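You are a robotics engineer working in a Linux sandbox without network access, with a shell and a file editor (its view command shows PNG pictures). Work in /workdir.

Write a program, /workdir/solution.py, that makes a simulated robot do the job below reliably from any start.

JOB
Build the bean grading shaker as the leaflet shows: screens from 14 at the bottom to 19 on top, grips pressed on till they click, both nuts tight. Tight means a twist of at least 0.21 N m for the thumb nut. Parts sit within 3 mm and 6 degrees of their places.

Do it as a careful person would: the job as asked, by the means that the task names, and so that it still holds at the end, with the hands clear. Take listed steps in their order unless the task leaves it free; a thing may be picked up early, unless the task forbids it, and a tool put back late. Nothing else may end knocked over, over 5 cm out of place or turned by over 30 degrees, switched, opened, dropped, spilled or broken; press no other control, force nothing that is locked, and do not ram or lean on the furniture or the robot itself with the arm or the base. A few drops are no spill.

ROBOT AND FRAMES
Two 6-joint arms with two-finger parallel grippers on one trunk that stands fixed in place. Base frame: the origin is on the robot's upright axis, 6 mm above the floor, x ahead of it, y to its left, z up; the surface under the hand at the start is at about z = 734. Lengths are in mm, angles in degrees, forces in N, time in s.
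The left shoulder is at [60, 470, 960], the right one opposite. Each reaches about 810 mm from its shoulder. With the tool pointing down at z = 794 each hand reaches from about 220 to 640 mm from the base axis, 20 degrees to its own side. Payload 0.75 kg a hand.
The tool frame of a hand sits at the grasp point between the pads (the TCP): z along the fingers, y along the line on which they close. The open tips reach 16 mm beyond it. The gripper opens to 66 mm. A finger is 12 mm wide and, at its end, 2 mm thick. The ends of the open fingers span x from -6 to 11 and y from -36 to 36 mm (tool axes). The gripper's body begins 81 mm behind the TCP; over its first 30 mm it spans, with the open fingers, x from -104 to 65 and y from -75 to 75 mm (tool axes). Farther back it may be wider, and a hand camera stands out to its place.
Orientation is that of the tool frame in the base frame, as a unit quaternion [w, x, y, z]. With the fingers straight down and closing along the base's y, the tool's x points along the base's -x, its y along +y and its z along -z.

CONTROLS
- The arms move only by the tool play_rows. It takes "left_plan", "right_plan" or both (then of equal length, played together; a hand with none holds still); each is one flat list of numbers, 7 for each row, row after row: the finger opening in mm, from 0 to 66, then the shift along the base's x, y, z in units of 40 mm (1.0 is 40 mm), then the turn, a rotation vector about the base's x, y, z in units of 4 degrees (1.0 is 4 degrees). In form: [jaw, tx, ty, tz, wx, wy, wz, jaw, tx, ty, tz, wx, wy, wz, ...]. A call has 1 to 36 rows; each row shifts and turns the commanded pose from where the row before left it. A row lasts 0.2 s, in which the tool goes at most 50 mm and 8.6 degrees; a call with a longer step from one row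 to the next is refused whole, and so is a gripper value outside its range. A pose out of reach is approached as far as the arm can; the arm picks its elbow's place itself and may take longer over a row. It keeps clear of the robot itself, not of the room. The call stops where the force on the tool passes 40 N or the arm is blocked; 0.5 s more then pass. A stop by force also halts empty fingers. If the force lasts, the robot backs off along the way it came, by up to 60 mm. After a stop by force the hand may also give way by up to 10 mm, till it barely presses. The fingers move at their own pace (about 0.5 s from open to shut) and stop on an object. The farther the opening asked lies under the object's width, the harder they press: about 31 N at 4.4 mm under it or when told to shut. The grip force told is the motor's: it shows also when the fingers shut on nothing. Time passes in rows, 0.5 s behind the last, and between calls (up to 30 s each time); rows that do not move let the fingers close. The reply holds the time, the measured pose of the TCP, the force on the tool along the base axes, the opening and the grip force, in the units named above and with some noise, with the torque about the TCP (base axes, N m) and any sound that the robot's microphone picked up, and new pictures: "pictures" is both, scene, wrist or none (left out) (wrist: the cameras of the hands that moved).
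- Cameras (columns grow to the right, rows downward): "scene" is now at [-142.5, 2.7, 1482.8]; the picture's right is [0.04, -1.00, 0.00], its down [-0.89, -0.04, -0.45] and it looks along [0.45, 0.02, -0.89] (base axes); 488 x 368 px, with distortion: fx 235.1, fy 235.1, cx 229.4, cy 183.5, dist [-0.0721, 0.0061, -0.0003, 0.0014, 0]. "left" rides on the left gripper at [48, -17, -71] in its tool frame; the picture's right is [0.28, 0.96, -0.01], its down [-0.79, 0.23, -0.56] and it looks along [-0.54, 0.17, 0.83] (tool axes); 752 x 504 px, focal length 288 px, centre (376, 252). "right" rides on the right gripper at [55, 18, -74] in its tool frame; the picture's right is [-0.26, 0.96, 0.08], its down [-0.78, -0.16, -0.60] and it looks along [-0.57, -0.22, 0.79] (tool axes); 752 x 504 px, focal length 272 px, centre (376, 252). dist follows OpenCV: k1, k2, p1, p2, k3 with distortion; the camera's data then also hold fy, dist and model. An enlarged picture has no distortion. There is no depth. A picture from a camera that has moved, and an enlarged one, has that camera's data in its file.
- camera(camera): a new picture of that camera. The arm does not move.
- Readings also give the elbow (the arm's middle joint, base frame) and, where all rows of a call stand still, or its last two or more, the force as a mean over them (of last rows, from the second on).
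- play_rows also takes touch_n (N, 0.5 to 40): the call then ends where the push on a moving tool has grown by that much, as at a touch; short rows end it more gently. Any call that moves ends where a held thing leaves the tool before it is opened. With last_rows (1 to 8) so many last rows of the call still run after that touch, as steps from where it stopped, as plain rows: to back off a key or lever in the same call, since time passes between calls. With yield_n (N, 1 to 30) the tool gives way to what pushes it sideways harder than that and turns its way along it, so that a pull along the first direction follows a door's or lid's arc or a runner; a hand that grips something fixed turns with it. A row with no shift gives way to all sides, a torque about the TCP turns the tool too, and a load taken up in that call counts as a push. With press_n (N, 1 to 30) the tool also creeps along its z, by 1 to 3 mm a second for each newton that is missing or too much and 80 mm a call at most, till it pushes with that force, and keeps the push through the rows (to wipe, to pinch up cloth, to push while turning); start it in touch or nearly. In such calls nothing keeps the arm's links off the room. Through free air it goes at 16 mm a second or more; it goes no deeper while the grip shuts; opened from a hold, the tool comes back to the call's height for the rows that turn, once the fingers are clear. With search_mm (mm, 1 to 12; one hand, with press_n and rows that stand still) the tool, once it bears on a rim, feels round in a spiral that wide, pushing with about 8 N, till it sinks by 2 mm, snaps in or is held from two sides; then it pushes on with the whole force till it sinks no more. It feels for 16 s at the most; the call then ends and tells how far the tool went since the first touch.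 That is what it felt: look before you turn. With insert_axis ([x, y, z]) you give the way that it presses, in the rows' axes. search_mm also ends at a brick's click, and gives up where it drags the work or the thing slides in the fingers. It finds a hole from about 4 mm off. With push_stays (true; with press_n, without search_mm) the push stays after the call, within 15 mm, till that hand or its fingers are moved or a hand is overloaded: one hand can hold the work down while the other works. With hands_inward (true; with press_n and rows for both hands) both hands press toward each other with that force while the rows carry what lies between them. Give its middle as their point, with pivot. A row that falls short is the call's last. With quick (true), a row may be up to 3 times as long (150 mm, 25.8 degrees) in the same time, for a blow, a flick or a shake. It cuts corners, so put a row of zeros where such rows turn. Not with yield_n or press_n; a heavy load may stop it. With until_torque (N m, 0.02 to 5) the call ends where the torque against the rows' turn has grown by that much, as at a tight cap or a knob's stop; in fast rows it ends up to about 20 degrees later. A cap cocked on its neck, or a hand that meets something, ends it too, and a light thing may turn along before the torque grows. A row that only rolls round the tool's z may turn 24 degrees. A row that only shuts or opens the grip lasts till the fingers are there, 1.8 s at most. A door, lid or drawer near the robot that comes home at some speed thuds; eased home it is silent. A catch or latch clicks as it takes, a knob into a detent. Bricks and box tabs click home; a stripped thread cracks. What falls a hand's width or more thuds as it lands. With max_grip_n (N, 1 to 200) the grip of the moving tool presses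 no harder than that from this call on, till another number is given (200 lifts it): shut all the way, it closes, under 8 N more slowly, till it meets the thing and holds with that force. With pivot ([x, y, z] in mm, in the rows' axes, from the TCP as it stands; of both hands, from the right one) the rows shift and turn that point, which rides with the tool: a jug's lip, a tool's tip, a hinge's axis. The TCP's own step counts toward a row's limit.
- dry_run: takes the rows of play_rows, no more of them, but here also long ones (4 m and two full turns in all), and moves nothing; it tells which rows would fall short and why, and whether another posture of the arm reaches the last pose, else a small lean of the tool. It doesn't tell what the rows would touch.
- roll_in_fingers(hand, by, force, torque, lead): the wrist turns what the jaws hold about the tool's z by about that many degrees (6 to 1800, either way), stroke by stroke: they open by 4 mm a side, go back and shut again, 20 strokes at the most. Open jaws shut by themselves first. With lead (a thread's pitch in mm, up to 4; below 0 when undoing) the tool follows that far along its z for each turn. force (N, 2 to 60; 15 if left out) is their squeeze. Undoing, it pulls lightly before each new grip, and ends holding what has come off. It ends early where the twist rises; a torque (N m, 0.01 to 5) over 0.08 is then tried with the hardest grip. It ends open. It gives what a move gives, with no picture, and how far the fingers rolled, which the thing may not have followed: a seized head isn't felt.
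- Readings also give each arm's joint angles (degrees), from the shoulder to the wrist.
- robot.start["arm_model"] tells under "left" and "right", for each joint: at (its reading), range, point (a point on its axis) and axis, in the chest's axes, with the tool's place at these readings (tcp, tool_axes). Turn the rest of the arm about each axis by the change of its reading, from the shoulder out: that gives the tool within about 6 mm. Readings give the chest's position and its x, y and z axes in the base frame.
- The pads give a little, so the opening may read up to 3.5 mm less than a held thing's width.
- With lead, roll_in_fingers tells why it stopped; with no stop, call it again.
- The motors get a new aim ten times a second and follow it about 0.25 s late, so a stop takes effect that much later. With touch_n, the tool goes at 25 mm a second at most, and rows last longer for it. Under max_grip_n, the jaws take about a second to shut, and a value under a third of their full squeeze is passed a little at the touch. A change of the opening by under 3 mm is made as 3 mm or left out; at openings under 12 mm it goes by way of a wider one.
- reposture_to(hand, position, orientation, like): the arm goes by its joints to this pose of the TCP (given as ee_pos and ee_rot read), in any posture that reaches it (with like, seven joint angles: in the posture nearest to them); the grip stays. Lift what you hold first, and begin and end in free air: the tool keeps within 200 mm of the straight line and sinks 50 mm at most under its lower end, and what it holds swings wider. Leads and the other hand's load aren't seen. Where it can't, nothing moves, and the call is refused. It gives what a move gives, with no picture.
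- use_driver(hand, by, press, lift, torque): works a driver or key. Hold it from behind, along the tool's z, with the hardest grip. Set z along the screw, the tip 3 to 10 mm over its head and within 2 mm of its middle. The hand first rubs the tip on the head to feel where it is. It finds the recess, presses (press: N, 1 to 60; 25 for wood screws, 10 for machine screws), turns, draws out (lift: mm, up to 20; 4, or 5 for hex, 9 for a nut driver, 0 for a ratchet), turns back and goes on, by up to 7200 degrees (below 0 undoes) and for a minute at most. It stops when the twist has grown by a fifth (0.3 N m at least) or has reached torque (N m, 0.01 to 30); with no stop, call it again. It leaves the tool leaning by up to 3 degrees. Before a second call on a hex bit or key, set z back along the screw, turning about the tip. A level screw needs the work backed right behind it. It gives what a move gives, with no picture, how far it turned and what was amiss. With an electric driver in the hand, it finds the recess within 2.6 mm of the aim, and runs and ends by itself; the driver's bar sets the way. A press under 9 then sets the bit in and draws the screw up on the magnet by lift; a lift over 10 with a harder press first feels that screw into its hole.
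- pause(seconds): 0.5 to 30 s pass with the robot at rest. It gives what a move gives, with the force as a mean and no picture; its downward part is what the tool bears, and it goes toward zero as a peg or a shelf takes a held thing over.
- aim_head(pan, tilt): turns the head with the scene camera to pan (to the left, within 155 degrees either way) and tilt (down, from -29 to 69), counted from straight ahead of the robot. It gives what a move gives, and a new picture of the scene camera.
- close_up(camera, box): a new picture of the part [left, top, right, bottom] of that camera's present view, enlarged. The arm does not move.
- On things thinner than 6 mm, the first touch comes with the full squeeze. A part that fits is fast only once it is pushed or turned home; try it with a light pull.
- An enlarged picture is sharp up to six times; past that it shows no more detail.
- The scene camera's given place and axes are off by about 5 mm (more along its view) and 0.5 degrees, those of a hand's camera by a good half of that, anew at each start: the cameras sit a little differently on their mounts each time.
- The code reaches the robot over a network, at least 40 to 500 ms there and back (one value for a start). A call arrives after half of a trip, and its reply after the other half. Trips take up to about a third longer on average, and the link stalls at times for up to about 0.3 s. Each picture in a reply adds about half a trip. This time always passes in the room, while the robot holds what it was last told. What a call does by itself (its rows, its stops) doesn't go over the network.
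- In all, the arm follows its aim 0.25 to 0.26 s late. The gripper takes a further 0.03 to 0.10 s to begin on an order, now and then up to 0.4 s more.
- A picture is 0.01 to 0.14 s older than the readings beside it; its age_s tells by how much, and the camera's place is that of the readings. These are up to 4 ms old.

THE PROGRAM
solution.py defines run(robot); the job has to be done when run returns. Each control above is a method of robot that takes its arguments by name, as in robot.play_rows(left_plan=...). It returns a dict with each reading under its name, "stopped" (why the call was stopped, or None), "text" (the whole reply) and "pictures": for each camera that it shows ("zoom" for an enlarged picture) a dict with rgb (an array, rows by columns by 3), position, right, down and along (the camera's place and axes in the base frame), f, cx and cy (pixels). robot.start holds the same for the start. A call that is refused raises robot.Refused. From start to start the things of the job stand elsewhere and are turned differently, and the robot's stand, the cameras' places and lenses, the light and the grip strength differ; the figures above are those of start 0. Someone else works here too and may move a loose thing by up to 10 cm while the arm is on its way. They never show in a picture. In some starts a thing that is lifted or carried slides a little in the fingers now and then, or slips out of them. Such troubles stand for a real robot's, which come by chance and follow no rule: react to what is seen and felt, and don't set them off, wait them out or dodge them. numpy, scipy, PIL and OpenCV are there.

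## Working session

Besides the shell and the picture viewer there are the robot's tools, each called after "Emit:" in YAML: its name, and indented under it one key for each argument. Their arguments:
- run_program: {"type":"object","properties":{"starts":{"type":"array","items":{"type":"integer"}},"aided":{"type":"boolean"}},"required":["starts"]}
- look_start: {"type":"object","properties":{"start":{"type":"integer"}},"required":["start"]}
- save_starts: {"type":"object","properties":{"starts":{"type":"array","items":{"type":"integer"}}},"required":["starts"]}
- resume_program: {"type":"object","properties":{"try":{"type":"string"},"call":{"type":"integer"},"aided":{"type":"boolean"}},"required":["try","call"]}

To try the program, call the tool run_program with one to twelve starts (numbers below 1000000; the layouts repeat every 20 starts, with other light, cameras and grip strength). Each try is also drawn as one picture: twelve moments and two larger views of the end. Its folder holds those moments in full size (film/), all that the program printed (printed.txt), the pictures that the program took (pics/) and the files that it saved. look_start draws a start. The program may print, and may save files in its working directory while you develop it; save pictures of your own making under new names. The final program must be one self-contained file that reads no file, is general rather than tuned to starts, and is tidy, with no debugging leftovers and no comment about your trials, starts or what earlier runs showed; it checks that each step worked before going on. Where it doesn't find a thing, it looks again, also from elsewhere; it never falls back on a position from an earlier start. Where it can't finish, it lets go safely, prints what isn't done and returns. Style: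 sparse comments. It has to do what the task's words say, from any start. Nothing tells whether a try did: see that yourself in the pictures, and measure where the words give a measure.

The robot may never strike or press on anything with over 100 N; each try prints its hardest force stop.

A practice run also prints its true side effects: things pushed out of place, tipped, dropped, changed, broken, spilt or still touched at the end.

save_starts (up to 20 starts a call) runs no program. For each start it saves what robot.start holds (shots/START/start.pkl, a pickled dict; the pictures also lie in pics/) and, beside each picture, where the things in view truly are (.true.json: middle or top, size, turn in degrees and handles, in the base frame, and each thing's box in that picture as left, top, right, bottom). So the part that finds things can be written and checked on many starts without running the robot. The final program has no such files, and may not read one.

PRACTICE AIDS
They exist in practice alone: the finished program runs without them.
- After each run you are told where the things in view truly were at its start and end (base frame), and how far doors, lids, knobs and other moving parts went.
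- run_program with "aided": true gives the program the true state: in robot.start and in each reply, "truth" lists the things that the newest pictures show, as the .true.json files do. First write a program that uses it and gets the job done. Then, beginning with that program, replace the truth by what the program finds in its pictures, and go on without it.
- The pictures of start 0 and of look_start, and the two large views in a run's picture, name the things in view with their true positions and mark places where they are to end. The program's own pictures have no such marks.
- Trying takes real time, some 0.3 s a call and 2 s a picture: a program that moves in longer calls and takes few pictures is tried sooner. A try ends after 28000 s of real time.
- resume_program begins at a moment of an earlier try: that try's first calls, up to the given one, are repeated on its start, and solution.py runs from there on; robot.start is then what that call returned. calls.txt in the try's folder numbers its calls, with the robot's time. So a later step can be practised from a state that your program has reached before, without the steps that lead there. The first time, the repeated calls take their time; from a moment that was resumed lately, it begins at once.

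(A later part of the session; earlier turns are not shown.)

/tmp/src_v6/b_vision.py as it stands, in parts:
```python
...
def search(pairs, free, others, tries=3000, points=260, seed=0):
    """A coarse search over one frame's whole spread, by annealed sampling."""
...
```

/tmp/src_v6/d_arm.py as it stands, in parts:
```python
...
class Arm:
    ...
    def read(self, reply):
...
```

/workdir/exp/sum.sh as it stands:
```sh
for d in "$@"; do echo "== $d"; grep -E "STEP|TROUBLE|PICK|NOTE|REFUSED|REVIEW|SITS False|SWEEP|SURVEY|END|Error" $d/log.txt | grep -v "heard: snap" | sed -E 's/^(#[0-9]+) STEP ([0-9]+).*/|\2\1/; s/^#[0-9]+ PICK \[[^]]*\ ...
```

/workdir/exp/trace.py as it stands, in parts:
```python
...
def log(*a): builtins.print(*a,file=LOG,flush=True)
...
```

Emit:
run_program:
  starts: [32,33,38,43,44,45]
  aided: true

```text
start 32: the program ran to its end; ended at 2345 s after 1274 calls; force stops 0; side effects: none; picture: runs/031_start32/film.png
truly, at the start (base frame, mm): catch pan middle [369.0, 100.0, 758.0], turned -73.0 degrees; blue grading screen middle [599.0, 156.0, 758.0], turned -78.0 degrees; red grading screen middle [580.0, -354.0, 758.0], turned -91.0 degrees; yellow grading screen middle [490.0, 118.0, 758.0], turned -68.0 degrees; green grading screen middle [649.0, -108.0, 758.0], turned -63.0 degrees; black grading screen middle [428.0, 242.0, 758.0], turned -50.0 degrees; white grading screen middle [651.0, -240.0, 758.0], turned -108.0 degrees; shaker lid middle [463.0, -298.0, 756.0], turned -84.0 degrees; clamp bar middle [386.0, -45.0, 755.0], turned 93.0 degrees; rubber buffer middle [591.0, -26.0, 748.0], turned -86.0 degrees; rubber buffer middle [537.0, -218.0, 748.0], turned 107.0 degrees; thumb nut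 middle [521.0, 345.0, 748.0], turned -8.0 degrees; shaker grip middle [308.0, 265.0, 755.0], turned 18.0 degrees; thumb nut middle [702.0, -403.0, 748.0], turned 4.0 degrees; shaker grip middle [507.0, -426.0, 755.0], turned -77.0 degrees; stirring paddle middle [294.0, 333.0, 768.0], turned -94.0 degrees
truly, at the end (base frame, mm): catch pan middle [532.0, -216.0, 776.0], turned -126.0 degrees; blue grading screen middle [532.0, -215.0, 802.0], turned 109.0 degrees; red grading screen middle [532.0, -215.0, 829.0], turned -46.0 degrees; yellow grading screen middle [532.0, -214.0, 855.0], turned -3.0 degrees; green grading screen middle [533.0, -213.0, 882.0], turned -114.0 degrees; black grading screen middle [533.0, -213.0, 908.0], turned 68.0 degrees; white grading screen middle [534.0, -214.0, 935.0], turned -124.0 degrees; shaker lid middle [534.0, -214.0, 959.0], turned 153.0 degrees; clamp bar middle [533.0, -216.0, 982.0], turned 103.0 degrees; rubber buffer middle [550.0, -277.0, 996.0], turned -146.0 degrees; rubber buffer middle [518.0, -154.0, 996.0], turned 64.0 degrees; thumb nut middle [517.0, -154.0, 1011.0], turned 52.0 degrees; shaker grip middle [510.0, -121.0, 782.0], turned 108.0 degrees; thumb nut middle [546.0, -280.0, 1011.0], turned -16.0 degrees; shaker grip middle [554.0, -313.0, 782.0], turned 140.0 degrees; stirring paddle middle [361.0, 444.0, 768.0], turned -77.0 degrees
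All parts are on, but the stack could not be straightened.

start 33: the program ran to its end; ended at 1902 s after 1133 calls; force stops 0; side effects: none; picture: runs/031_start33/film.png
truly, at the start (base frame, mm): catch pan middle [316.0, 133.0, 763.0], turned -94.0 degrees; blue grading screen middle [503.0, 130.0, 763.0], turned -88.0 degrees; red grading screen middle [530.0, -398.0, 763.0], turned -176.0 degrees; yellow grading screen middle [640.0, 134.0, 763.0], turned 106.0 degrees; green grading screen middle [614.0, -130.0, 763.0], turned -58.0 degrees; black grading screen middle [403.0, 277.0, 763.0], turned -105.0 degrees; white grading screen middle [574.0, -253.0, 763.0], turned -67.0 degrees; shaker lid middle [379.0, -314.0, 761.0], turned -80.0 degrees; clamp bar middle [309.0, -98.0, 757.0], turned 97.0 degrees; rubber buffer middle [554.0, 343.0, 754.0], turned -18.0 degrees; rubber buffer middle [687.0, -315.0, 754.0], turned 119.0 degrees; thumb nut middle [638.0, 236.0, 754.0], turned -90.0 degrees; shaker grip middle [259.0, 237.0, 761.0], turned 175.0 degrees; thumb nut middle [609.0, -361.0, 754.0], turned -165.0 degrees; shaker grip middle [473.0, -255.0, 761.0], turned 176.0 degrees; shaker base middle [446.0, -71.0, 888.0], turned -84.0 degrees
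truly, at the end (base frame, mm): catch pan middle [438.0, -70.0, 782.0], turned -136.0 degrees; blue grading screen middle [439.0, -70.0, 809.0], turned 7.0 degrees; red grading screen middle [438.0, -69.0, 837.0], turned -94.0 degrees; yellow grading screen middle [439.0, -69.0, 864.0], turned 156.0 degrees; green grading screen middle [439.0, -70.0, 892.0], turned -99.0 degrees; black grading screen middle [439.0, -71.0, 919.0], turned 145.0 degrees; white grading screen middle [438.0, -71.0, 946.0], turned -119.0 degrees; shaker lid middle [437.0, -71.0, 972.0], turned -176.0 degrees; clamp bar middle [437.0, -70.0, 995.0], turned -79.0 degrees; rubber buffer middle [425.0, -5.0, 1010.0], turned -118.0 degrees; rubber buffer middle [450.0, -135.0, 1010.0], turned 135.0 degrees; thumb nut middle [425.0, -5.0, 1026.0], turned -121.0 degrees; shaker grip middle [418.0, 30.0, 788.0], turned 106.0 degrees; thumb nut middle [450.0, -135.0, 1026.0], turned 128.0 degrees; shaker grip middle [456.0, -170.0, 788.0], turned -70.0 degrees; stirring paddle middle [396.0, 449.0, 771.0], turned -40.0 degrees
The shaker is built.

start 38: the program ran to its end; ended at 2132 s after 1101 calls; force stops 0; side effects: none; picture: runs/031_start38/film.png
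truly, at the start (base frame, mm): catch pan middle [422.0, -220.0, 754.0], turned -81.0 degrees; blue grading screen middle [620.0, 187.0, 754.0], turned 10.0 degrees; red grading screen middle [403.0, -353.0, 754.0], turned -123.0 degrees; yellow grading screen middle [609.0, 53.0, 754.0], turned -95.0 degrees; green grading screen middle [601.0, -80.0, 754.0], turned -85.0 degrees; black grading screen middle [551.0, 300.0, 754.0], turned 160.0 degrees; white grading screen middle [591.0, -242.0, 754.0], turned -76.0 degrees; shaker lid middle [425.0, 183.0, 752.0], turned -87.0 degrees; clamp bar middle [359.0, 12.0, 750.0], turned -78.0 degrees; rubber buffer middle [461.0, 318.0, 744.0], turned -120.0 degrees; rubber buffer middle [591.0, -394.0, 744.0], turned 109.0 degrees; thumb nut middle [637.0, 385.0, 744.0], turned -65.0 degrees; shaker grip middle [392.0, 302.0, 751.0], turned -105.0 degrees; thumb nut middle [703.0, -386.0, 744.0], turned 61.0 degrees; shaker grip middle [308.0, -354.0, 751.0], turned 107.0 degrees; shaker base middle [476.0, -13.0, 876.0], turned -93.0 degrees
truly, at the end (base frame, mm): catch pan middle [479.0, -16.0, 772.0], turned -43.0 degrees; blue grading screen middle [480.0, -16.0, 799.0], turned -11.0 degrees; red grading screen middle [479.0, -15.0, 826.0], turned 86.0 degrees; yellow grading screen middle [479.0, -14.0, 853.0], turned -51.0 degrees; green grading screen middle [479.0, -14.0, 880.0], turned -147.0 degrees; black grading screen middle [478.0, -14.0, 906.0], turned 91.0 degrees; white grading screen middle [478.0, -14.0, 933.0], turned -118.0 degrees; shaker lid middle [478.0, -14.0, 958.0], turned -136.0 degrees; clamp bar middle [479.0, -15.0, 981.0], turned -95.0 degrees; rubber buffer middle [483.0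, 50.0, 996.0], turned 126.0 degrees; rubber buffer middle [473.0, -80.0, 996.0], turned 94.0 degrees; thumb nut middle [484.0, 50.0, 1011.0], turned -107.0 degrees; shaker grip middle [487.0, 85.0, 778.0], turned 80.0 degrees; thumb nut middle [474.0, -80.0, 1011.0], turned -179.0 degrees; shaker grip middle [471.0, -114.0, 778.0], turned -80.0 degrees; sweeper brush middle [368.0, 528.0, 759.0], turned -102.0 degrees
The shaker is built.

start 43: the program ran to its end; ended at 2027 s after 1173 calls; force stops 0; side effects: none; picture: runs/031_start43/film.png
truly, at the start (base frame, mm): catch pan middle [349.0, -172.0, 766.0], turned -68.0 degrees; blue grading screen middle [589.0, 189.0, 766.0], turned -113.0 degrees; red grading screen middle [386.0, -356.0, 766.0], turned 17.0 degrees; yellow grading screen middle [558.0, 55.0, 766.0], turned 79.0 degrees; green grading screen middle [577.0, -69.0, 766.0], turned -106.0 degrees; black grading screen middle [495.0, 324.0, 766.0], turned -72.0 degrees; white grading screen middle [493.0, -172.0, 766.0], turned -100.0 degrees; shaker lid middle [349.0, 233.0, 765.0], turned -83.0 degrees; clamp bar middle [315.0, 71.0, 763.0], turned -107.0 degrees; rubber buffer middle [603.0, 308.0, 757.0], turned 146.0 degrees; rubber buffer middle [567.0, -303.0, 757.0], turned -99.0 degrees; thumb nut middle [581.0, 385.0, 757.0], turned -14.0 degrees; shaker grip middle [457.0, 406.0, 764.0], turned 4.0 degrees; thumb nut middle [526.0, -304.0, 757.0], turned -90.0 degrees; shaker grip middle [280.0, -330.0, 764.0], turned -85.0 degrees; shaker base middle [424.0, 21.0, 892.0], turned -92.0 degrees
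truly, at the end (base frame, mm): catch pan middle [429.0, 22.0, 785.0], turned -160.0 degrees; blue grading screen middle [430.0, 22.0, 813.0], turned -96.0 degrees; red grading screen middle [430.0, 22.0, 840.0], turned 107.0 degrees; yellow grading screen middle [430.0, 21.0, 868.0], turned 171.0 degrees; green grading screen middle [429.0, 20.0, 895.0], turned -167.0 degrees; black grading screen middle [428.0, 20.0, 923.0], turned -138.0 degrees; white grading screen middle [428.0, 21.0, 950.0], turned -179.0 degrees; shaker lid middle [428.0, 21.0, 976.0], turned 59.0 degrees; clamp bar middle [429.0, 22.0, 1000.0], turned -94.0 degrees; rubber buffer middle [434.0, 87.0, 1014.0], turned 57.0 degrees; rubber buffer middle [424.0, -45.0, 1014.0], turned -30.0 degrees; thumb nut middle [434.0, 88.0, 1030.0], turned 2.0 degrees; shaker grip middle [437.0, 123.0, 791.0], turned 85.0 degrees; thumb nut middle [424.0, -46.0, 1030.0], turned 26.0 degrees; shaker grip middle [421.0, -81.0, 791.0], turned -94.0 degrees; stirring paddle middle [318.0, 476.0, 774.0], turned -92.0 degrees
The shaker is built.

start 44: the program ran to its end; ended at 2184 s after 1326 calls; force stops 0; side effects: none; picture: runs/031_start44/film.png
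truly, at the start (base frame, mm): catch pan middle [320.0, -316.0, 766.0], turned -71.0 degrees; blue grading screen middle [622.0, 79.0, 766.0], turned 150.0 degrees; red grading screen middle [459.0, -437.0, 766.0], turned -82.0 degrees; yellow grading screen middle [588.0, -76.0, 766.0], turned -100.0 degrees; green grading screen middle [579.0, -204.0, 766.0], turned -112.0 degrees; black grading screen middle [460.0, 226.0, 766.0], turned 81.0 degrees; white grading screen middle [521.0, -336.0, 766.0], turned -97.0 degrees; shaker lid middle [393.0, 76.0, 764.0], turned -87.0 degrees; clamp bar middle [344.0, -118.0, 763.0], turned 100.0 degrees; rubber buffer middle [563.0, 196.0, 756.0], turned -166.0 degrees; thumb nut middle [624.0, 196.0, 756.0], turned -92.0 degrees; shaker grip middle [339.0, 172.0, 763.0], turned 36.0 degrees; thumb nut middle [628.0, -412.0, 756.0], turned 46.0 degrees; shaker grip middle [323.0, -516.0, 763.0], turned -119.0 degrees; shaker base middle [439.0, -131.0, 891.0], turned -95.0 degrees; wooden ribs middle [328.0, -124.0, 752.0], turned -96.0 degrees
truly, at the end (base frame, mm): catch pan middle [437.0, -132.0, 784.0], turned 120.0 degrees; blue grading screen middle [437.0, -132.0, 812.0], turned 165.0 degrees; red grading screen middle [437.0, -132.0, 840.0], turned -11.0 degrees; yellow grading screen middle [437.0, -131.0, 867.0], turned 173.0 degrees; green grading screen middle [436.0, -132.0, 895.0], turned 150.0 degrees; black grading screen middle [436.0, -133.0, 923.0], turned 26.0 degrees; white grading screen middle [435.0, -132.0, 951.0], turned -1.0 degrees; shaker lid middle [435.0, -132.0, 976.0], turned -120.0 degrees; clamp bar middle [436.0, -132.0, 1000.0], turned -94.0 degrees; rubber buffer middle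 [441.0, -65.0, 1015.0], turned 109.0 degrees; rubber buffer middle [432.0, -199.0, 1015.0], turned 113.0 degrees; thumb nut middle [441.0, -65.0, 1031.0], turned -37.0 degrees; shaker grip middle [443.0, -29.0, 790.0], turned 89.0 degrees; thumb nut middle [432.0, -199.0, 1031.0], turned 92.0 degrees; shaker grip middle [430.0, -235.0, 790.0], turned -84.0 degrees; stirring paddle middle [339.0, 489.0, 772.0], turned -68.0 degrees
The shaker is built.

start 45: the program ran to its end; ended at 1709 s after 1020 calls; force stops 0; side effects: none; picture: runs/031_start45/film.png
truly, at the start (base frame, mm): catch pan middle [296.0, -230.0, 748.0], turned 62.0 degrees; blue grading screen middle [545.0, 180.0, 748.0], turned -93.0 degrees; red grading screen middle [408.0, -318.0, 748.0], turned 50.0 degrees; yellow grading screen middle [579.0, 48.0, 748.0], turned 69.0 degrees; green grading screen middle [589.0, -99.0, 748.0], turned -177.0 degrees; black grading screen middle [405.0, 323.0, 748.0], turned -119.0 degrees; white grading screen middle [511.0, -222.0, 748.0], turned -88.0 degrees; shaker lid middle [430.0, 209.0, 746.0], turned -111.0 degrees; clamp bar middle [298.0, -10.0, 745.0], turned 107.0 degrees; rubber buffer middle [631.0, 107.0, 739.0], turned 124.0 degrees; rubber buffer middle [307.0, -140.0, 739.0], turned -98.0 degrees; thumb nut middle [554.0, 313.0, 739.0], turned 116.0 degrees; shaker grip middle [514.0, 394.0, 746.0], turned 62.0 degrees; thumb nut middle [493.0, -371.0, 739.0], turned -15.0 degrees; shaker grip middle [267.0, -346.0, 746.0], turned -104.0 degrees; wooden ribs middle [316.0, 19.0, 735.0], turned -99.0 degrees
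truly, at the end (base frame, mm): catch pan middle [443.0, -12.0, 766.0], turned 90.0 degrees; blue grading screen middle [443.0, -12.0, 791.0], turned -105.0 degrees; red grading screen middle [443.0, -12.0, 817.0], turned -111.0 degrees; yellow grading screen middle [442.0, -12.0, 843.0], turned 127.0 degrees; green grading screen middle [442.0, -13.0, 869.0], turned -122.0 degrees; black grading screen middle [442.0, -13.0, 895.0], turned 152.0 degrees; white grading screen middle [442.0, -12.0, 921.0], turned -149.0 degrees; shaker lid middle [443.0, -12.0, 945.0], turned 0.0 degrees; clamp bar middle [442.0, -12.0, 967.0], turned 73.0 degrees; rubber buffer middle [461.0, 48.0, 981.0], turned 98.0 degrees; rubber buffer middle [424.0, -72.0, 981.0], turned -170.0 degrees; thumb nut middle [460.0, 48.0, 996.0], turned -21.0 degrees; shaker grip middle [470.0, 80.0, 771.0], turned 67.0 degrees; thumb nut middle [424.0, -72.0, 996.0], turned -80.0 degrees; shaker grip middle [414.0, -104.0, 771.0], turned -77.0 degrees; stirring paddle middle [392.0, 447.0, 757.0], turned -130.0 degrees
The shaker is built.
```

```bash
cd /workdir; sh exp/sum.sh runs/031_start{32,33,38,43,44,45}
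```

```text
== runs/031_start32
#37 SURVEY 16 scale 0.9783 [6, 7] |0#37 l -44 |1#82 r 60 #86 TROUBLE the grip is not where it was <grasp<pick<bring<mount<run #95 SITS False [] [425 -379 755] yaw -28.0 tilt 85 #95 REVIEW gone ['grip'] new [('grip', '[424 -352 750]', 84)] base [0.1 0 0] r 44 |2#141 r -40 |3#186 #186 NOTE aside screen 14 [340 128] l -24 r -40 |4#246 r -40 |5#283 #283 NOTE aside screen 16 [326 142] l 0 r -40 |6#344 r 40 |7#385 #385 NOTE aside screen 18 [326 128] l 0 r 32 |8#447 r 32 |9#485 r 32 |10#526 l 52 #585 NOTE straight True [-2 0]~[0.5 0] |11#585 r 44 |12#621 #621 NOTE tow right [492.2 -60.4 738.0] [40.2 -175.5 0] #639 NOTE towed [522.9 -212.0 738.0] #639 TROUBLE the buffer cannot be reached <bring<mount<run<run<<module> #648 SITS False [] [591 -26 748] yaw -86.0 tilt 0 r 40 #655 TROUBLE the way to the buffer is blocked <grasp<pick<bring<mount<run #664 SITS False [] [591 -26 748] yaw -86.0 tilt 0 r 40 |13#706 #706 NOTE aside thumb nut [340 128] l 0 r 32 #755 SWEEP r 40 14 #980 NOTE nudge [-1 4]~[0.7 4.2] ('r', '-36', '[-0.6 0.8]') #1021 NOTE nudge [1 2]~[2.6 2.2] None #1021 TROUBLE the lid cannot be reached <nudge<straighten<run<run<<module> #1023 NOTE nudge [1 2]~[2.7 2.1] None #1023 TROUBLE the lid cannot be reached <nudge<straighten<run<run<<module> #1025 NOTE nudge [1 2]~[2.8 2.1] None #1025 TROUBLE the lid cannot be reached <nudge<straighten<run<run<<module> #1027 NOTE straight False [1 2]~[2.7 2.1] |14#1027 r 32 #1057 SWEEP r 16 15 #1123 ['stopped in row 7 (right hand): the held thing left the tool; the commanded pose is now the measured one'] [25.0, #1123 TROUBLE stopped in row 7 (right hand): the held thing left the tool; the comma <play<follow<stroke<screw<mount #1133 SWEEP r 16 15 #1265 NOTE nudge [1 2]~[2.9 2.1] None #1265 TROUBLE the lid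 cannot be reached <nudge<straighten<run<run<<module> #1267 NOTE nudge [1 2]~[3.0 2.0] None #1267 TROUBLE the lid cannot be reached <nudge<straighten<run<run<<module> #1269 NOTE nudge [1 2]~[3.1 2.0] None #1269 TROUBLE the lid cannot be reached <nudge<straighten<run<run<<module> 
== runs/031_start33
#37 SURVEY 16 scale 1.0155 [6, 7] |0#37 l 56 |1#82 r 64 |2#126 r 48 |3#167 l 56 |4#210 r -44 #214 TROUBLE the screen 15 is not where it was <grasp<pick<bring<mount<run #223 SITS False [] [491 -350 763] yaw -176.0 tilt 0 r 44 |5#262 l 56 |6#306 r 32 |7#343 l 56 |8#382 r 24 |9#432 r -24 #443 ['stopped in row 6 (right hand): the held thing left the tool; the commanded pose is now the measured one'] [0.0, [ #443 TROUBLE stopped in row 6 (right hand): the held thing left the tool; the comma <play<follow<leave<pick<bring #453 SITS False [] [377 -309 761] yaw -84.0 tilt 0 #453 REVIEW gone ['lid'] new [('lid', '[370 -313 738]', 0)] base [-0.8 -1.1 0] r 24 |10#492 r -32 #535 NOTE nudge [2 1]~[2.0 0.9] ('l', '-50', '[0.8 0.6]') #568 NOTE straight True [0 -1]~[0 -0.7] |11#568 l 44 |12#606 r -32 |13#643 l 44 #710 SWEEP r 40 10 #945 REVIEW gone [] new [] base [-8.6 0.9 0] #947 NOTE straight True [-1 0]~[-0.1 -0.6] |14#947 r 24 #977 SWEEP r 24 16 #1130 REVIEW gone [] new [] base [-0.9 0.5 0] #1132 NOTE straight True [0 -1]~[-0.2 -0.6] #1132 END 15 (t1900 w4011) 
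== runs/031_start38
#35 SURVEY 16 scale 0.9940 [6, 6] |0#35 l 64 |1#85 r 48 |2#134 r -40 |3#175 l -40 |4#214 r -40 |5#250 l -44 |6#293 r 40 |7#335 l 44 |8#371 r -44 |9#414 l -44 |10#451 l 52 #490 NOTE straight True [1 1]~[1.5 0.1] |11#490 l 40 |12#533 r 32 |13#575 l 40 #618 SWEEP l 48 13 #842 REVIEW gone [] new [] base [1.4 0.9 0] #844 NOTE straight True [1 1]~[0.9 0.4] |14#844 r 40 #874 SWEEP r 40 13 #1098 REVIEW gone [] new [] base [0.8 -2.1 0] #1100 NOTE straight True [-1 1]~[-0.1 0.4] #1100 END 15 (t2128 w4601) 
== runs/031_start43
#37 SURVEY 16 scale 1.0232 [7, 6] |0#37 #37 NOTE aside grip [432 421] l -80 l 60 |1#104 r -48 |2#158 r 48 |3#215 l 48 |4#255 r 48 |5#295 l -44 |6#336 r 40 |7#377 l 32 |8#416 r 48 |9#466 l -32 |10#505 l -32 #601 NOTE straight True [0 -1]~[-0.2 -0.5] |11#601 l 24 |12#653 r 32 #659 TROUBLE the buffer is not where it was <grasp<pick<bring<mount<run #668 SITS False [] [526 -304 757] yaw -90.0 tilt 0 #668 REVIEW gone ['buffer'] new [('buffer', '[586 -215 738]', 0)] base [-0.1 -0.2 0] r -40 |13#707 l 32 #738 SWEEP l 24 15 #933 REVIEW gone [] new [] base [1.7 0.7 0] #935 NOTE straight True [-2 -1]~[-0.6 -0.4] |14#935 r 40 #966 SWEEP r 32 12 #1172 NOTE straight True [-1 -1]~[-0.6 -0.4] #1172 END 15 (t2024 w4180) 
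== runs/031_start44
#35 SURVEY 16 scale 1.0310 [6, 6] |0#35 l -44 |1#120 r 60 |2#167 r 0 |3#206 l 52 |4#243 r 0 |5#280 r 44 |6#318 r -32 |7#356 l 56 |8#399 r 0 |9#437 r -32 |10#476 r -24 #570 TROUBLE the clamp bar does not go on <insert<bring<mount<run<run #572 TROUBLE the clamp bar cannot be laid down there <lay_down<withdraw<get_clear<mount<run #588 SITS False [] [599 -208 755] yaw -136.0 tilt 0 r -24 #641 NOTE straight True [0 0]~[0.6 -0.6] |11#641 l 48 |12#682 r 16 |13#721 l 48 #749 SWEEP r 32 12 #1095 REVIEW gone [] new [] base [-2.4 0.2 0] #1097 NOTE straight True [-1 0]~[-0.9 -0.5] |14#1097 r 16 #1138 SWEEP r 0 16 #1325 NOTE straight True [-1 0]~[-0.9 -0.5] #1325 END 15 (t2182 w4818) 
== runs/031_start45
#35 SURVEY 16 scale 0.9574 [6, 6] |0#35 l -44 |1#97 r 56 |2#141 r 44 |3#182 l 44 |4#219 r -40 |5#259 l -40 |6#299 r 32 #303 TROUBLE the screen 17 is not where it was <grasp<pick<bring<mount<run #312 SITS False [] [601 0 748] yaw -177.0 tilt 0 #312 REVIEW gone ['screen 17'] new [('screen 17', '[601 -5 738]', 0)] base [0.2 -0.1 0] l 44 |7#352 l 32 |8#391 r -40 |9#431 l -32 |10#468 r -40 #514 NOTE straight True [1 -1]~[1.4 -0.4] |11#514 l 32 |12#555 r 24 |13#595 l 32 #627 SWEEP l 32 13 #817 REVIEW gone [] new [] base [1.4 1.0 0] #819 NOTE straight True [1 -1]~[0.9 -0.2] |14#819 r 24 #853 SWEEP r 24 15 #1017 REVIEW gone [] new [] base [6.9 -5.2 0] #1019 NOTE straight True [1 0]~[1.1 -0.3] #1019 END 15 (t1706 w5103) 
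```

View /workdir/runs/031_start32/end.jpg

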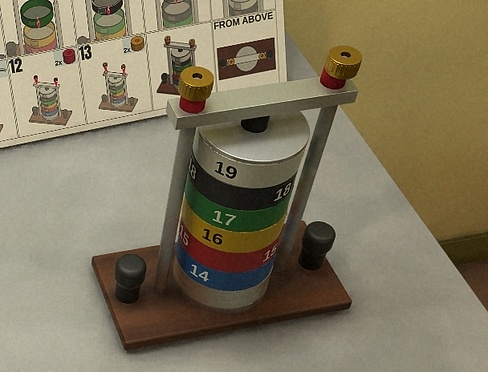

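```bash
cd /workdir && awk -F'[# ]' '$2>=1050' runs/031_start32/log.txt | grep -E "stroke|see|TROUBLE|SITS" | sed -E 's/tool .*base/base/' | cut -c1-150 | head -70; ls runs/031_start32/film | head -20
```

```text
#1054 see 0.89 base [0 0.1] SEAT [-0.5 -0.2 6.2] [0.3 0.5] [547 -279 1017] yaw 52.0 tilt 0
#1060 see 0.99 base [-0.4 -0.2] SEAT [-0.3 -0.2 6.4] [0 0.4] [546 -280 1017] yaw 2.0 tilt 0
#1062 see 0.99 base [-0.2 0] SEAT [-0.2 -0.1 5.7] [0 0.1] [546 -280 1017] yaw 2.0 tilt 0
#1069  stroke 1 wary [0] 0.01 [1 2]~[2.1 2.9]
#1071 see 0.99 base [0 0.2] SEAT [-0.2 -0.1 5.0] [0 0.1] [546 -280 1017] yaw -138.0 tilt 0
#1076  stroke 1 wary [-0.2] 0.08 [1 2]~[2.1 2.8]
#1077 see 0.99 base [0 0] SEAT [-0.2 -0.1 4.4] [0 0.1] [547 -280 1016] yaw 85.0 tilt 0
#1082  stroke 1 wary [-0.1] -0.00 [1 2]~[2.2 2.8]
#1083 see 0.99 base [0 -0.1] SEAT [-0.1 -0.1 4.0] [0 0.1] [547 -280 1016] yaw -56.0 tilt 0
#1089  stroke 1 wary [0] 0.02 [1 2]~[2.2 2.9]
#1090 see 0.99 base [0 0] SEAT [-0.1 -0.1 3.5] [0 0.1] [547 -280 1015] yaw 164.0 tilt 0
#1095  stroke 1 wary [0] 0.06 [2 2]~[2.2 2.9]
#1096 see 0.99 base [0 -0.1] SEAT [-0.1 -0.1 3.1] [0 0.1] [547 -280 1015] yaw 26.0 tilt 0
#1101  stroke 1 wary [-0.1] 0.01 [2 2]~[2.2 3.0]
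#1103 see 0.99 base [0 0] SEAT [-0.2 -0.1 2.6] [0 0.1] [547 -280 1014] yaw -116.0 tilt 0
#1108  stroke 1 wary [0] 0.03 [2 2]~[2.3 3.0]
#1110 see 0.99 base [0.1 0] SEAT [-0.1 -0.1 2.1] [0 0.2] [546 -280 1014] yaw 104.0 tilt 0
#1116  stroke 1 wary [0] 0.05 [2 2]~[2.3 3.0]
#1117 see 0.99 base [-0.1 0.1] SEAT [-0.1 -0.1 1.7] [0 0.2] [547 -280 1013] yaw -33.0 tilt 0
#1123 TROUBLE stopped in row 7 (right hand): the held thing left the tool; the comma <play<follow<stroke<screw<mount
#1136 see 0.99 base [-0.1 0] SEAT [0.1 -0.3 2.4] [-0.2 0.3] [546 -279 1013] yaw -84.0 tilt 0
#1138 see 0.98 base [-0.1 -0.1] SEAT [0 0 1.8] [0 0.2] [546 -279 1013] yaw -84.0 tilt 0
#1150  stroke 7 wary [0 0 0 0 0 -0.1] 0.06 [2 2]~[2.6 2.9]
#1152 see 1.00 base [-0.1 0] SEAT [0.1 0 1.4] [0 0.2] [546 -279 1013] yaw 159.0 tilt 0
#1161  stroke 4 TEST [0 0 -0.1 0] 0.09 [2 2]~[2.9 2.9]
#1162 see 0.99 base [0 0] SEAT [0.1 0 1.2] [0 0.2] [546 -280 1013] yaw 128.0 tilt 0
#1170  stroke 7 wary [0 0 0 -0.1] 0.07 [2 2]~[2.9 2.8]
#1172 see 1.00 base [-0.1 0] SEAT [0.1 0 1.1] [0 0.2] [546 -280 1013] yaw 50.0 tilt 0
#1180  stroke 4 TEST [-0.1 0 0 0] 0.08 [2 2]~[3.0 2.9]
#1182 see 1.00 base [0.1 0] SEAT [0.1 0 0.9] [0.1 0.2] [546 -280 1012] yaw 16.0 tilt 0
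#1193  stroke 7 wary [0 0 0 0 0 0 0] 0.07 [2 2]~[3.0 2.8]
#1194 see 0.99 base [0 0] SEAT [0.1 -0.1 0.4] [0 0.2] [546 -280 1012] yaw -122.0 tilt 0
#1207  stroke 7 wary [0 0 0 0 0 0 0] 0.08 [2 2]~[2.7 2.9]
#1208 see 0.99 base [0 0.1] SEAT [0.1 -0.1 -0.1] [0 0.2] [546 -280 1011] yaw 96.0 tilt 0
#1218  stroke 7 wary [0 0 0 -0.1] -0.00 [2 2]~[2.6 2.9]
#1220 see 0.99 base [0 0] SEAT [0.1 -0.1 -0.4] [0.1 0.1] [546 -280 1011] yaw 18.0 tilt 0
#1228  stroke 4 TEST [0 0 0 0.1] 0.25 [1 2]~[2.8 2.8]
#1230 see 0.99 base [0.1 0] SEAT [0.1 0 -0.6] [0 0.1] [546 -280 1011] yaw -6.0 tilt 0
#1235  stroke 7 wary [0.2] 0.17 [1 2]~[2.9 2.8]
#1237 see 0.99 base [-0.1 0] SEAT [0.1 -0.1 -0.5] [0 0.1] [546 -280 1011] yaw -10.0 tilt 0
#1245  stroke 4 TEST [-0.2 -0.2 0.2 0.2] 0.31 [1 2]~[2.9 2.8]
#1247 see 0.99 base [-0.1 0.1] SEAT [0.1 0 -0.5] [0 0.1] [546 -280 1011] yaw -13.0 tilt 0
#1255  stroke 4 TEST [0 -0.4 0 0.4] 0.34 [1 2]~[3.0 2.8]
#1265 TROUBLE the lid cannot be reached <nudge<straighten<run<run<<module>
#1267 TROUBLE the lid cannot be reached <nudge<straighten<run<run<<module>
#1269 TROUBLE the lid cannot be reached <nudge<straighten<run<run<<module>
#1271 TROUBLE the lid cannot be reached <nudge<straighten<run<run<<module>
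00_0s.png
01_75s.png
02_144s.png
03_234s.png
04_367s.png
05_578s.png
06_797s.png
07_1044s.png
08_1296s.png
09_1598s.png
10_1971s.png
11_2345s.png
```

```bash
cd /workdir && awk -F'[# ]' '$2>=488 && $2<=641' runs/031_start44/log.txt | grep -E "see|TROUBLE|SITS|push" | cut -c1-170 | head -60
```

```text
#488 see 0.97 tool [0.5 0 0.4][-0.2 -0.1 0.1] part [0.5 0.5 0.9][-0.6 -0.4 -0.7] base [-0.2 -0.2] 
#492 see 0.99 tool [1.6 0.2 0.2][-0.1 0.1 -0.1] part [0.7 1.6 0.9][-1.5 -0.7 0] base [0.2 0.6] SEAT [0.9 1.7 73.6] [-0.3 1.9] 
#496 see 0.98 tool [-0.3 0.3 0.5][-0.1 0.2 -0.4] part [0.1 -0.2 -0.3][-0.2 -0.3 0] base [-0.4 0] SEAT [0.5 -0.6 46.4] [0.1 0.7] 
#499  push 0 miss [-0.2 0 5.3][0.8 -0.2 -0.5] F [10 6 10] t6 -0.08 w 25.3
#501 see 0.98 tool [-0.1 0.2 -0.3][-0.1 0 -0.3] part [-0.2 -0.3 -1.1][-1.7 0.2 0.2] base [0.4 0.1] SEAT [-0.2 -0.1 41.6] [-0.1 1.0] 
#505 see 0.98 tool [0.2 -0.4 0.3][0.1 0.1 -0.1] part [0.1 0.2 -0.2][-0.3 -0.3 0] base [0 -0.1] SEAT [0.7 -0.2 49.5] [-0.1 0.1] 
#508  push 0 miss [-0.3 0.9 5.4][0.6 -0.4 0.1] F [12 4 11] t6 0.06 w 25.3
#510 see 0.99 tool [-1.0 0.6 0][-0.2 -0.2 -0.3] part [-0.3 -0.4 -0.7][-1.3 0.4 0.3] base [-0.1 0] SEAT [-1.5 1.3 42.0] [-0.2 1.0] 
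#514 see 0.97 tool [0.1 0.1 0.4][-0.1 0 -0.1] part [0 -0.1 -0.4][-0.2 0.1 0] base [0.1 0] SEAT [1.2 -0.5 49.2] [0.1 0.3] 
#517  push 0 miss [-0.7 0.7 2.5][0.5 -0.1 0.2] F [5 0 7] t6 0.03 w 25.1
#518  push 0 miss [-0.4 0.1 5.5][0.4 -0.5 0.2] F [4 -2 8] t6 0.03 w 25.1
#520 see 0.95 tool [0.1 0 -0.2][-0.2 0.1 0] part [-0.1 0.2 2.6][3.7 -0.3 0.3] base [-0.3 0] SEAT [0.5 0.3 36.1] [-0.7 -3.9] 
#526 see 0.99 tool [-0.3 0.1 0.3][0 -0.1 0.1] part [-0.1 0.1 0.1][0.1 0.3 0] base [0.2 0] SEAT [-1.4 0.3 49.6] [0.1 -0.2] 
#528  push 0 miss [0.9 0 3.0][0 -0.2 0.2] F [14 6 6] t6 0.06 w 25.1
#529  push 0 miss [1.3 -0.2 4.1][0.2 -0.3 0.2] F [4 -1 11] t6 -0.06 w 25.1
#531 see 0.95 tool [0.2 0.3 0][-0.1 0.2 0] part [0.1 0.1 2.7][4.4 -0.9 0] base [-0.3 0] SEAT [0.7 0.2 35.0] [-1.0 -4.5] 
#535 see 0.98 tool [-0.2 -0.2 -0.3][0.1 0.2 -0.2] part [0 0.2 -0.2][-0.5 -0.1 0] base [-0.2 0] SEAT [1.5 -0.2 49.9] [-0.2 0.2] 
#537  push 0 miss [-0.1 0.2 3.1][0 0 0.2] F [14 8 6] t6 0.03 w 25.1
#538  push 0 miss [0 0.1 3.6][0.1 -0.2 0.1] F [5 1 6] t6 -0.07 w 25.1
#539  push 0 miss [0.1 0.9 9.0][0.6 -0.8 0] F [7 1 19] t6 0.05 w 25.1
#541 see 0.98 tool [0.5 -0.1 0.1][0.1 0 -0.1] part [0 -0.4 -1.0][-2.1 0.6 -0.2] base [0.4 0.1] SEAT [2.0 0.4 27.7] [-0.1 1.4] 
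#542  push 0 miss [0.2 0.7 4.1][0 -0.2 -0.3] F [13 8 6] t6 -0.09 w 25.1
#543  push 0 miss [0.3 0.8 13.0][1.0 -0.8 -0.4] F [4 -1 20] t6 0.01 w 25.1
#545 see 0.99 tool [0.1 0 0][-0.1 -0.1 0] part [-0.1 -0.4 -1.5][-2.4 0.5 0] base [0.4 0.1] SEAT [2.0 0.4 27.6] [-0.4 1.5] 
#549 see 0.99 tool [-0.1 -0.1 0.5][0.2 -0.1 0] part [0.1 0 0][-0.1 -0.3 0] base [-0.2 -0.1] SEAT [2.3 0 47.7] [-0.3 0.3] 
#553  push 0 miss [0 0.7 3.2][0.3 -0.3 0.2] F [1 -1 3] t6 -0.02 w 25.1
#554  push 0 miss [-0.1 0.7 3.8][0.1 0 0.3] F [1 0 4] t6 -0.03 w 25.1
#555  push 0 miss [0.1 0.8 9.7][1.0 -0.8 0.1] F [7 1 17] t6 0.14 w 25.1
#557 see 0.98 tool [0 0.1 -0.3][-0.2 0.1 0.1] part [-0.2 -0.4 -1.4][-2.2 0.6 0.1] base [0.2 0] SEAT [1.8 0.4 27.8] [-0.2 1.4] 
#558  push 0 miss [-0.3 0.6 4.7][0.5 -0.4 0.1] F [14 8 5] t6 0.09 w 25.1
#559  push 0 miss [-0.1 0.8 13.0][1.1 -1.0 0.2] F [4 -3 19] t6 0.07 w 25.1
#561 see 0.98 tool [0.1 0.2 0.2][-0.1 0 0.1] part [-0.1 -0.6 -1.7][-2.4 0.3 0] base [0.1 0.1] SEAT [2.1 0.4 27.7] [-0.7 1.3] 
#565 see 0.99 tool [-0.5 -0.4 0.4][0 -0.1 0] part [0.1 0.1 0.1][-0.1 -0.3 0] base [-0.5 -0.1] SEAT [3.4 1.0 50.9] [-0.5 0] 
#567  push 0 miss [0.2 0.5 5.7][0.5 -0.4 0] F [11 4 10] t6 0.06 w 25.1
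#569 see 0.99 tool [0 0.6 -0.3][0 -0.1 0] part [0.1 -0.1 -1.0][-1.8 0.1 -0.2] base [0.4 0.1] SEAT [3.0 1.7 42.0] [-0.4 1.3] 
#570 TROUBLE the clamp bar does not go on <insert<bring<mount<run<run
#572 TROUBLE the clamp bar cannot be laid down there <lay_down<withdraw<get_clear<mount<run
#572 TROUBLE the clamp bar cannot be laid down there <lay_down<withdraw<get_clear<mount<run
#574 see 0.99 tool [0.5 0.2 -0.9][-0.1 0.4 0] part [-0.5 0 -1.0][0.2 -0.6 0.1] base [-0.2 0.1] 
#576  push 0 miss [0.8 -0.6 2.2][-0.1 -0.4 0.1] F [-2 -2 3] t6 -0.03 w 25.1
#577  push 0 miss [-0.3 -0.2 0.4][-0.1 0.1 0.2] F [-12 -4 4] t6 0.04 w 25.1
#588 SITS False [] [599 -208 755] yaw -136.0 tilt 0
#590 see 0.99 tool [-0.1 -0.1 -1.3][-0.1 0.2 0.1] part [-0.2 -0.5 -3.1][-3.0 -1.9 0.5] base [-0.1 0] 
#592 see 0.99 tool [0.1 -0.1 -0.4][0 0.1 0.1] part [-0.5 -0.3 -0.6][0 0.1 0] base [-0.1 0.1] 
#593  push 0 miss [0.8 0.3 2.2][0.2 -0.3 0.1] F [-2 -1 4] t6 0.08 w 45.0
#594  push 0 miss [0.1 -0.1 -0.4][0 0.2 -0.1] F [-9 -3 5] t6 0.03 w 45.0
#595  push 0 miss [1.2 -0.6 0.9][-0.2 -0.3 0.1] F [3 0 4] t6 -0.03 w 45.0
#599 see 0.97 tool [0 0 0.7][-0.1 0.3 0] part [-0.6 -1.1 -0.4][1.4 0.8 0.4] base [-0.2 0] 
#602 see 0.99 tool [0.6 0.3 0][0 0.2 -0.1] part [0.2 1.5 1.4][0.3 0.6 -0.2] base [0.6 0.1] SEAT [-0.1 1.8 74.1] [1.1 -0.3] 
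#605 see 0.99 tool [0.5 -0.2 0.4][0.1 0 -0.3] part [0 0.3 -0.3][-0.3 -0.1 0.1] base [0.1 0] SEAT [0.4 0.3 50.2] [0.4 0.5] 
#608  push 0 miss [0 -0.4 3.0][0.2 -0.3 0] F [15 10 5] t6 0.02 w 25.3
#609  push 0 miss [0.7 0.3 5.4][0.4 -0.6 0.3] F [4 2 6] t6 0.12 w 25.3
#611 see 0.99 tool [-0.6 -0.2 -0.4][0 0.1 -0.1] part [0.2 -1.7 0.4][-7.8 -1.7 -0.5] base [-0.4 -0.1] SEAT [0.9 -1.3 33.5] [-2.1 7.3] 
#616 see 0.99 tool [0.6 0.1 0.2][0 0 -0.2] part [0.1 0 0][-0.2 -0.6 0.1] base [0.3 0.1] SEAT [0.4 0.2 48.6] [-0.3 0.2] 
#618  push 0 miss [0.7 -0.2 3.1][0.4 -0.2 -0.2] F [6 4 7] t6 -0.05 w 25.3
#619  push 0 miss [0.9 0.1 3.0][0.4 -0.7 -0.1] F [6 4 5] t6 0.11 w 25.1
#620  push 0 miss [0.8 0.1 4.3][0.5 -0.8 0] F [-3 -1 2] t6 -0.01 w 25.1
#622 see 0.98 tool [-0.1 -0.3 -0.3][0 0 0.1] part [0 -1.3 0.7][-7.6 0.4 0.1] base [-0.3 -0.1] SEAT [0.9 -1.1 23.8] [-0.4 7.0] 
#623  push 0 miss [1.3 -1.5 -0.2][-0.2 -0.3 0] F [17 7 1] t6 0.12 w 25.1
#624  push 0 miss [0.9 -0.5 3.6][0.2 -0.7 0.2] F [3 0 4] t6 0.09 w 25.1
```

```bash
cd /workdir && cat > exp/bar.py <<'E'
import re,sys,glob
step=sys.argv[1]
for d in sorted(glob.glob('runs/028_*/log.txt')+glob.glob('runs/03*_*/log.txt')):
    L=open(d).read().split('\n'); on=False; out=[]; prev=''
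    for l in L:
        if ' STEP ' in l: on=l.split()[2] in step.split(',')
        if on and ' STEP ' in l: out.append('||')
        if not on: continue
        m=re.search(r'SEAT \[(.*?)\] \[(.*?)\]',l)
        if 'SITS True' in l: on=False
        if m and ' see ' in l and ' push ' in prev: out.append(f'({m[1]}|{m[2]})')
        if 'TROUBLE' in l: out.append('T')
        if 'SWEEP' in l: on=False
        prev=l
    print(d[5:16],*out)
E
python3 exp/bar.py 10; python3 exp/bar.py 11,12 | sed -E 's/\|[-0-9. ]+\)/)/g'
```

```text
028_start27
028_start33 || (-0.3 0.7 28.0|-0.1 0.4) (-0.4 0.7 28.1|-0.4 0.5) (0.5 0.2 1.9|0.2 1.9) (0.4 0.8 0.2|-0.1 0.5)
028_start36
028_start37
028_start38
028_start39
028_start40
028_start41
028_start42
028_start46 || (1.5 0.5 2.8|-0.8 -2.2) (0.8 -0.3 -0.3|-0.1 0.3)
028_start49 || (0.3 1.0 22.4|0 -0.2) (0.1 0.4 0.1|0 0.2)
028_start54 || (1.1 -0.8 1.2|-1.0 0.6)
030_start33
030_start36 || (0.6 -1.0 -0.3|0.2 -0.3)
030_start37 || (0.2 -0.4 20.2|-0.3 5.2) (0.4 1.0 0.1|0.3 -0.1)
030_start38 || (-0.2 0.1 13.8|0.1 0) (-0.1 -0.1 0.2|0.4 0.1)
030_start39 || (0.5 -0.8 23.8|0 2.4) (0.8 -0.9 22.5|0.3 3.8) (0.3 -0.1 0.2|0.1 0.3)
030_start49 || (0.1 -0.7 13.0|0.4 0.3) (-0.2 -0.3 0.2|-0.1 0.1)
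031_start32 || (0.7 0 21.8|-0.1 0.2) (0.3 0.1 7.1|-0.6 0.8) (1.3 0.4 0|0.4 0)
031_start33 || (-0.1 -0.3 1.5|0.2 0)
031_start38 || (0.6 -1.1 0.3|0.5 0.2)
031_start43 || (-0.1 -0.9 41.2|-0.7 -0.4) (-1.1 -0.2 40.9|-0.7 -0.5) (0.9 -0.3 35.6|-1.5 -5.1) (-1.6 -0.5 41.4|-0.3 0.2) (2.2 -0.9 27.5|-0.5 0.1) (2.0 -1.0 27.4|-0.4 0) (0.9 0.9 0.4|0.1 -0.2)
031_start44 || (-0.2 -0.1 41.6|-0.1 1.0) (-1.5 1.3 42.0|-0.2 1.0) (0.5 0.3 36.1|-0.7 -3.9) (0.7 0.2 35.0|-1.0 -4.5) (2.0 0.4 27.7|-0.1 1.4) (2.0 0.4 27.6|-0.4 1.5) (1.8 0.4 27.8|-0.2 1.4) (2.1 0.4 27.7|-0.7 1.3) (3.0 1.7 42.0|-0.4 1.3) T T T (0.9 -1.3 33.5|-2.1 7.3) (0.9 -1.1 23.8|-0.4 7.0) (0.8 -1.0 1.9|-0.7 0.5)
031_start45 || (-0.1 -0.2 0.3|-0.1 0.1)
028_start27
028_start33 || (0.3 -0.6 0.4) || (0.2 -0.6 0.2)
028_start36
028_start37
028_start38
028_start39
028_start40
028_start41
028_start42
028_start46 || (0.2 -0.7 0.2) || (0.1 -0.1 0.4)
028_start49 || (-0.1 -0.1 0.4) || (-1.0 0.4 0.4)
028_start54 || (0.5 -0.1 0) || (0 -0.3 0.4)
030_start33
030_start36 || (-0.1 0.3 -0.2) || (0 0.1 0.2)
030_start37 || (0.5 0 0.4) || (0.8 -0.1 -0.1)
030_start38 || (0.8 0.1 0.3) || (-0.6 -0.3 0.7)
030_start39 || (-0.1 0.4 0.3) || (0.1 0.4 0.2)
030_start49 || (-0.3 0.1 0.8) || (0.3 -0.4 0.4)
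031_start32 || (0.4 0.4 1.1) || T T (0.3 -0.7 0.1)
031_start33 || (0.8 -0.4 0.3) || (0.5 -0.5 0.2)
031_start38 || (-0.1 -0.3 0.6) || (-0.2 -0.6 0.3)
031_start43 || (-0.4 -0.9 27.3) (-0.1 -0.2 0.2) || T (-0.4 -0.4 0.3)
031_start44 || (-0.5 0.2 0.5) || (0 -0.3 0.4)
031_start45 || (-0.5 0.3 0.4) || (-0.2 -0.2 0.1)
```

```bash
cd /workdir && awk -F'[# ]' '$2>=621 && $2<=1022' runs/031_start32/log.txt | grep -E "stroke|NOTE|SITS" | cut -c1-120 | head -50;  awk -F'[# ]' '($2>=630 && $2<=640) || ($2>=980 && $2<=1022)' runs/031_start32/log.txt | cut -c1-170
```

```text
#621 SITS True SEAT [0 0.6 0.6] [-0.2 0.3] [1.0] [487 -2 996] yaw 64.0 tilt 0
#621 NOTE tow right [492.2 -60.4 738.0] [40.2 -175.5 0]
#639 NOTE towed [522.9 -212.0 738.0]
#648 SITS False [] [591 -26 748] yaw -86.0 tilt 0
#664 SITS False [] [591 -26 748] yaw -86.0 tilt 0
#706 SITS True SEAT [-0.1 -0.3 1.2] [-0.3 0.2] [1.0] [546 -280 996] yaw -141.0 tilt 0
#706 NOTE aside thumb nut [340 128]
#769  stroke 1 wary [0] -0.11 [-1 4]~[-1.1 4.5]
#776  stroke 1 wary [0] -0.01 [-1 4]~[-0.9 4.5]
#784  stroke 1 wary [-0.2] -0.04 [-1 4]~[-0.8 4.5]
#790  stroke 1 wary [0] 0.06 [-1 4]~[-0.6 4.3]
#797  stroke 1 wary [0] -0.03 [-1 4]~[-0.5 4.3]
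#803  stroke 1 wary [-0.1] -0.07 [-1 4]~[-0.3 4.3]
#811  stroke 1 wary [0] 0.04 [-1 4]~[-0.2 4.3]
#817  stroke 1 wary [-0.1] -0.04 [-1 4]~[0 4.4]
#823  stroke 1 wary [-0.1] -0.06 [-1 4]~[0.1 4.4]
#837  stroke 7 wary [0 0 0 0 0 0 0] 0.18 [-1 4]~[0.1 4.5]
#847  stroke 7 wary [0 0 0 0 -0.1] 0.04 [-1 4]~[0.2 4.5]
#857  stroke 4 TEST [0 0 0 0] 0.15 [-1 4]~[0.2 5.1]
#864  stroke 7 wary [-0.1] 0.03 [-1 4]~[0 4.9]
#874  stroke 4 TEST [0 0 0 0] 0.24 [-1 4]~[-0.3 5.0]
#882  stroke 7 wary [0 0.1] 0.18 [-1 4]~[-0.3 4.8]
#893  stroke 4 TEST [0 0 0 0] 0.24 [-1 4]~[-0.2 5.2]
#900  stroke 7 wary [-0.1] 0.04 [-1 4]~[-0.3 4.9]
#912  stroke 4 TEST [0 0 0 0] 0.16 [-1 4]~[-0.1 5.3]
#926  stroke 7 wary [0 0 0 0 0 0 0] 0.16 [-1 4]~[0 5.4]
#933  stroke 7 wary [-0.1] 0.07 [-1 4]~[0.1 5.5]
#943  stroke 4 TEST [0 0 -0.3 -0.1] 0.44 [-1 4]~[0 5.6]
#950  stroke 7 wary [0.2] 0.30 [-1 4]~[0 5.1]
#960  stroke 4 TEST [0.3 0.1 -0.4 0] 0.44 [-1 4]~[-0.3 5.2]
#970  stroke 4 TEST [-0.2 0.1 0.3 -0.2] 0.39 [-1 4]~[-0.1 5.5]
#980 NOTE nudge [-1 4]~[0.7 4.2] ('r', '-36', '[-0.6 0.8]')
#1021 NOTE nudge [1 2]~[2.6 2.2] None
#632  settle 3 [-0.1 0.7 -0.3][0.3 0 -0.1] q [21 43 87 56 45 81] b 0.4
#633  shut 28.6 33.3
#635  push 2 miss [-7.4 24.0 0.9][0.6 0.6 2.4] F [-16 13 6] t6 0.03 w 28.6
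#636  push 0 miss [0.1 -0.2 0][0.1 0.1 -0.1] F [2 -1 0] t6 0.10 w 28.6
#639   base [-1.6 -1.0 0] 0.91
#639 NOTE towed [522.9 -212.0 738.0]
#639 TROUBLE the buffer cannot be reached <bring<mount<run<run<<module>
#980 NOTE nudge [-1 4]~[0.7 4.2] ('r', '-36', '[-0.6 0.8]')
#983 see 0.92 tool [0.1 0 -1.2][0 -0.5 -0.1] part [-1.2 0.4 0][0 0 0] base [-0.5 0.1] SEAT [-0.5 4.7 0] [0 0] 
#986 see 1.00 tool [-0.4 0.4 -0.6][-0.1 0.3 -0.1] part [-0.1 0.2 0][0 0 0] base [-0.2 0.1] SEAT [-0.6 4.9 0] [0 0] 
#987  push 0 miss [-0.1 -0.4 -0.8][-0.5 0 -0.1] F [8 9 -2] t6 0.03 w 0.0
#989 see 1.00 tool [-0.2 -0.1 0.4][-0.2 -0.1 0] part [0.3 -0.4 0][0 0 0] base [0 0] SEAT [-0.3 4.5 0] [0 0] 
#990  push 0 miss [-0.7 -0.7 -1.3][-0.2 0.2 0.4] F [10 10 -1] t6 -0.01 w 0.0
#992 see 0.99 tool [0.6 0 0][-0.1 0.1 0] part [-0.1 0 0][0 0 0] base [0.3 -0.1] SEAT [-0.4 4.5 0] [0 0] 
#993  push 0 miss [-0.3 -0.2 -1.3][-0.2 0.1 0] F [10 8 -0] t6 -0.02 w 0.0
#995 see 1.00 tool [-0.1 -0.1 -0.1][0 0.1 0] part [-0.1 0 0][0 0 0] base [0 0] SEAT [-0.5 4.5 0] [0 0] 
#996  push 0 miss [0.1 0.3 -0.8][-0.2 0 0] F [2 2 -3] t6 -0.03 w 0.0
#998 see 0.99 tool [0 -0.1 0.2][0 -0.1 0] part [0.7 -0.4 0][0 0 0] base [0.1 0] SEAT [0.2 4.0 0] [0 0] 
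#999  push 0 miss [-0.4 1.3 -1.3][0.1 0 0.1] F [7 7 -2] t6 -0.01 w 0.0
#1001 see 0.99 tool [-0.2 0.1 0][0 0 0] part [0 0 0][0 0 0] base [-0.1 0] SEAT [0.2 4.0 0] [0 0] 
#1002  push 0 miss [-0.4 1.7 -0.1][-0.1 0.1 0.3] F [-2 -1 -7] t6 0.06 w 0.0
#1004 see 0.98 tool [0.3 -0.4 0.1][0 -0.1 0] part [1.1 -0.8 0][0 0 0] base [0.1 0] SEAT [1.3 3.2 0] [0 0] 
#1005  push 0 miss [0 1.3 0.1][0.1 -0.2 0] F [10 10 1] t6 -0.07 w 0.0
#1007 see 0.98 tool [-0.2 0.3 -0.1][0 0 0] part [0.3 -0.5 0][0 0 0] base [0.1 0] SEAT [1.7 2.7 0] [0 0] 
#1008  push 0 miss [-1.0 2.4 -0.1][0.1 -0.2 0.1] F [3 4 -4] t6 0.04 w 0.0
#1010 see 0.96 tool [0.7 0 0][0 0 0] part [0.1 0 0][0 0 0] base [0.6 0] SEAT [1.7 2.7 0] [0 0] 
#1011  push 0 miss [-0.8 2.8 -0.1][-0.2 -0.2 0.4] F [8 7 -2] t6 0.04 w 0.0
#1013 see 0.96 tool [0.1 0.1 0][0 0 0] part [0.1 -0.2 0][0 0 0] base [0.1 -0.1] SEAT [1.8 2.5 0] [0 0] 
#1014  push 0 miss [-1.3 3.6 -0.2][-0.1 -0.2 0.4] F [8 8 -2] t6 0.09 w 0.0
#1016 see 0.96 tool [0.1 -0.1 0][0 0 0] part [0 0 0][0 0 0] base [0.1 0] SEAT [1.9 2.4 0] [0 0] 
#1021 NOTE nudge [1 2]~[2.6 2.2] None
#1021 TROUBLE the lid cannot be reached <nudge<straighten<run<run<<module>
```

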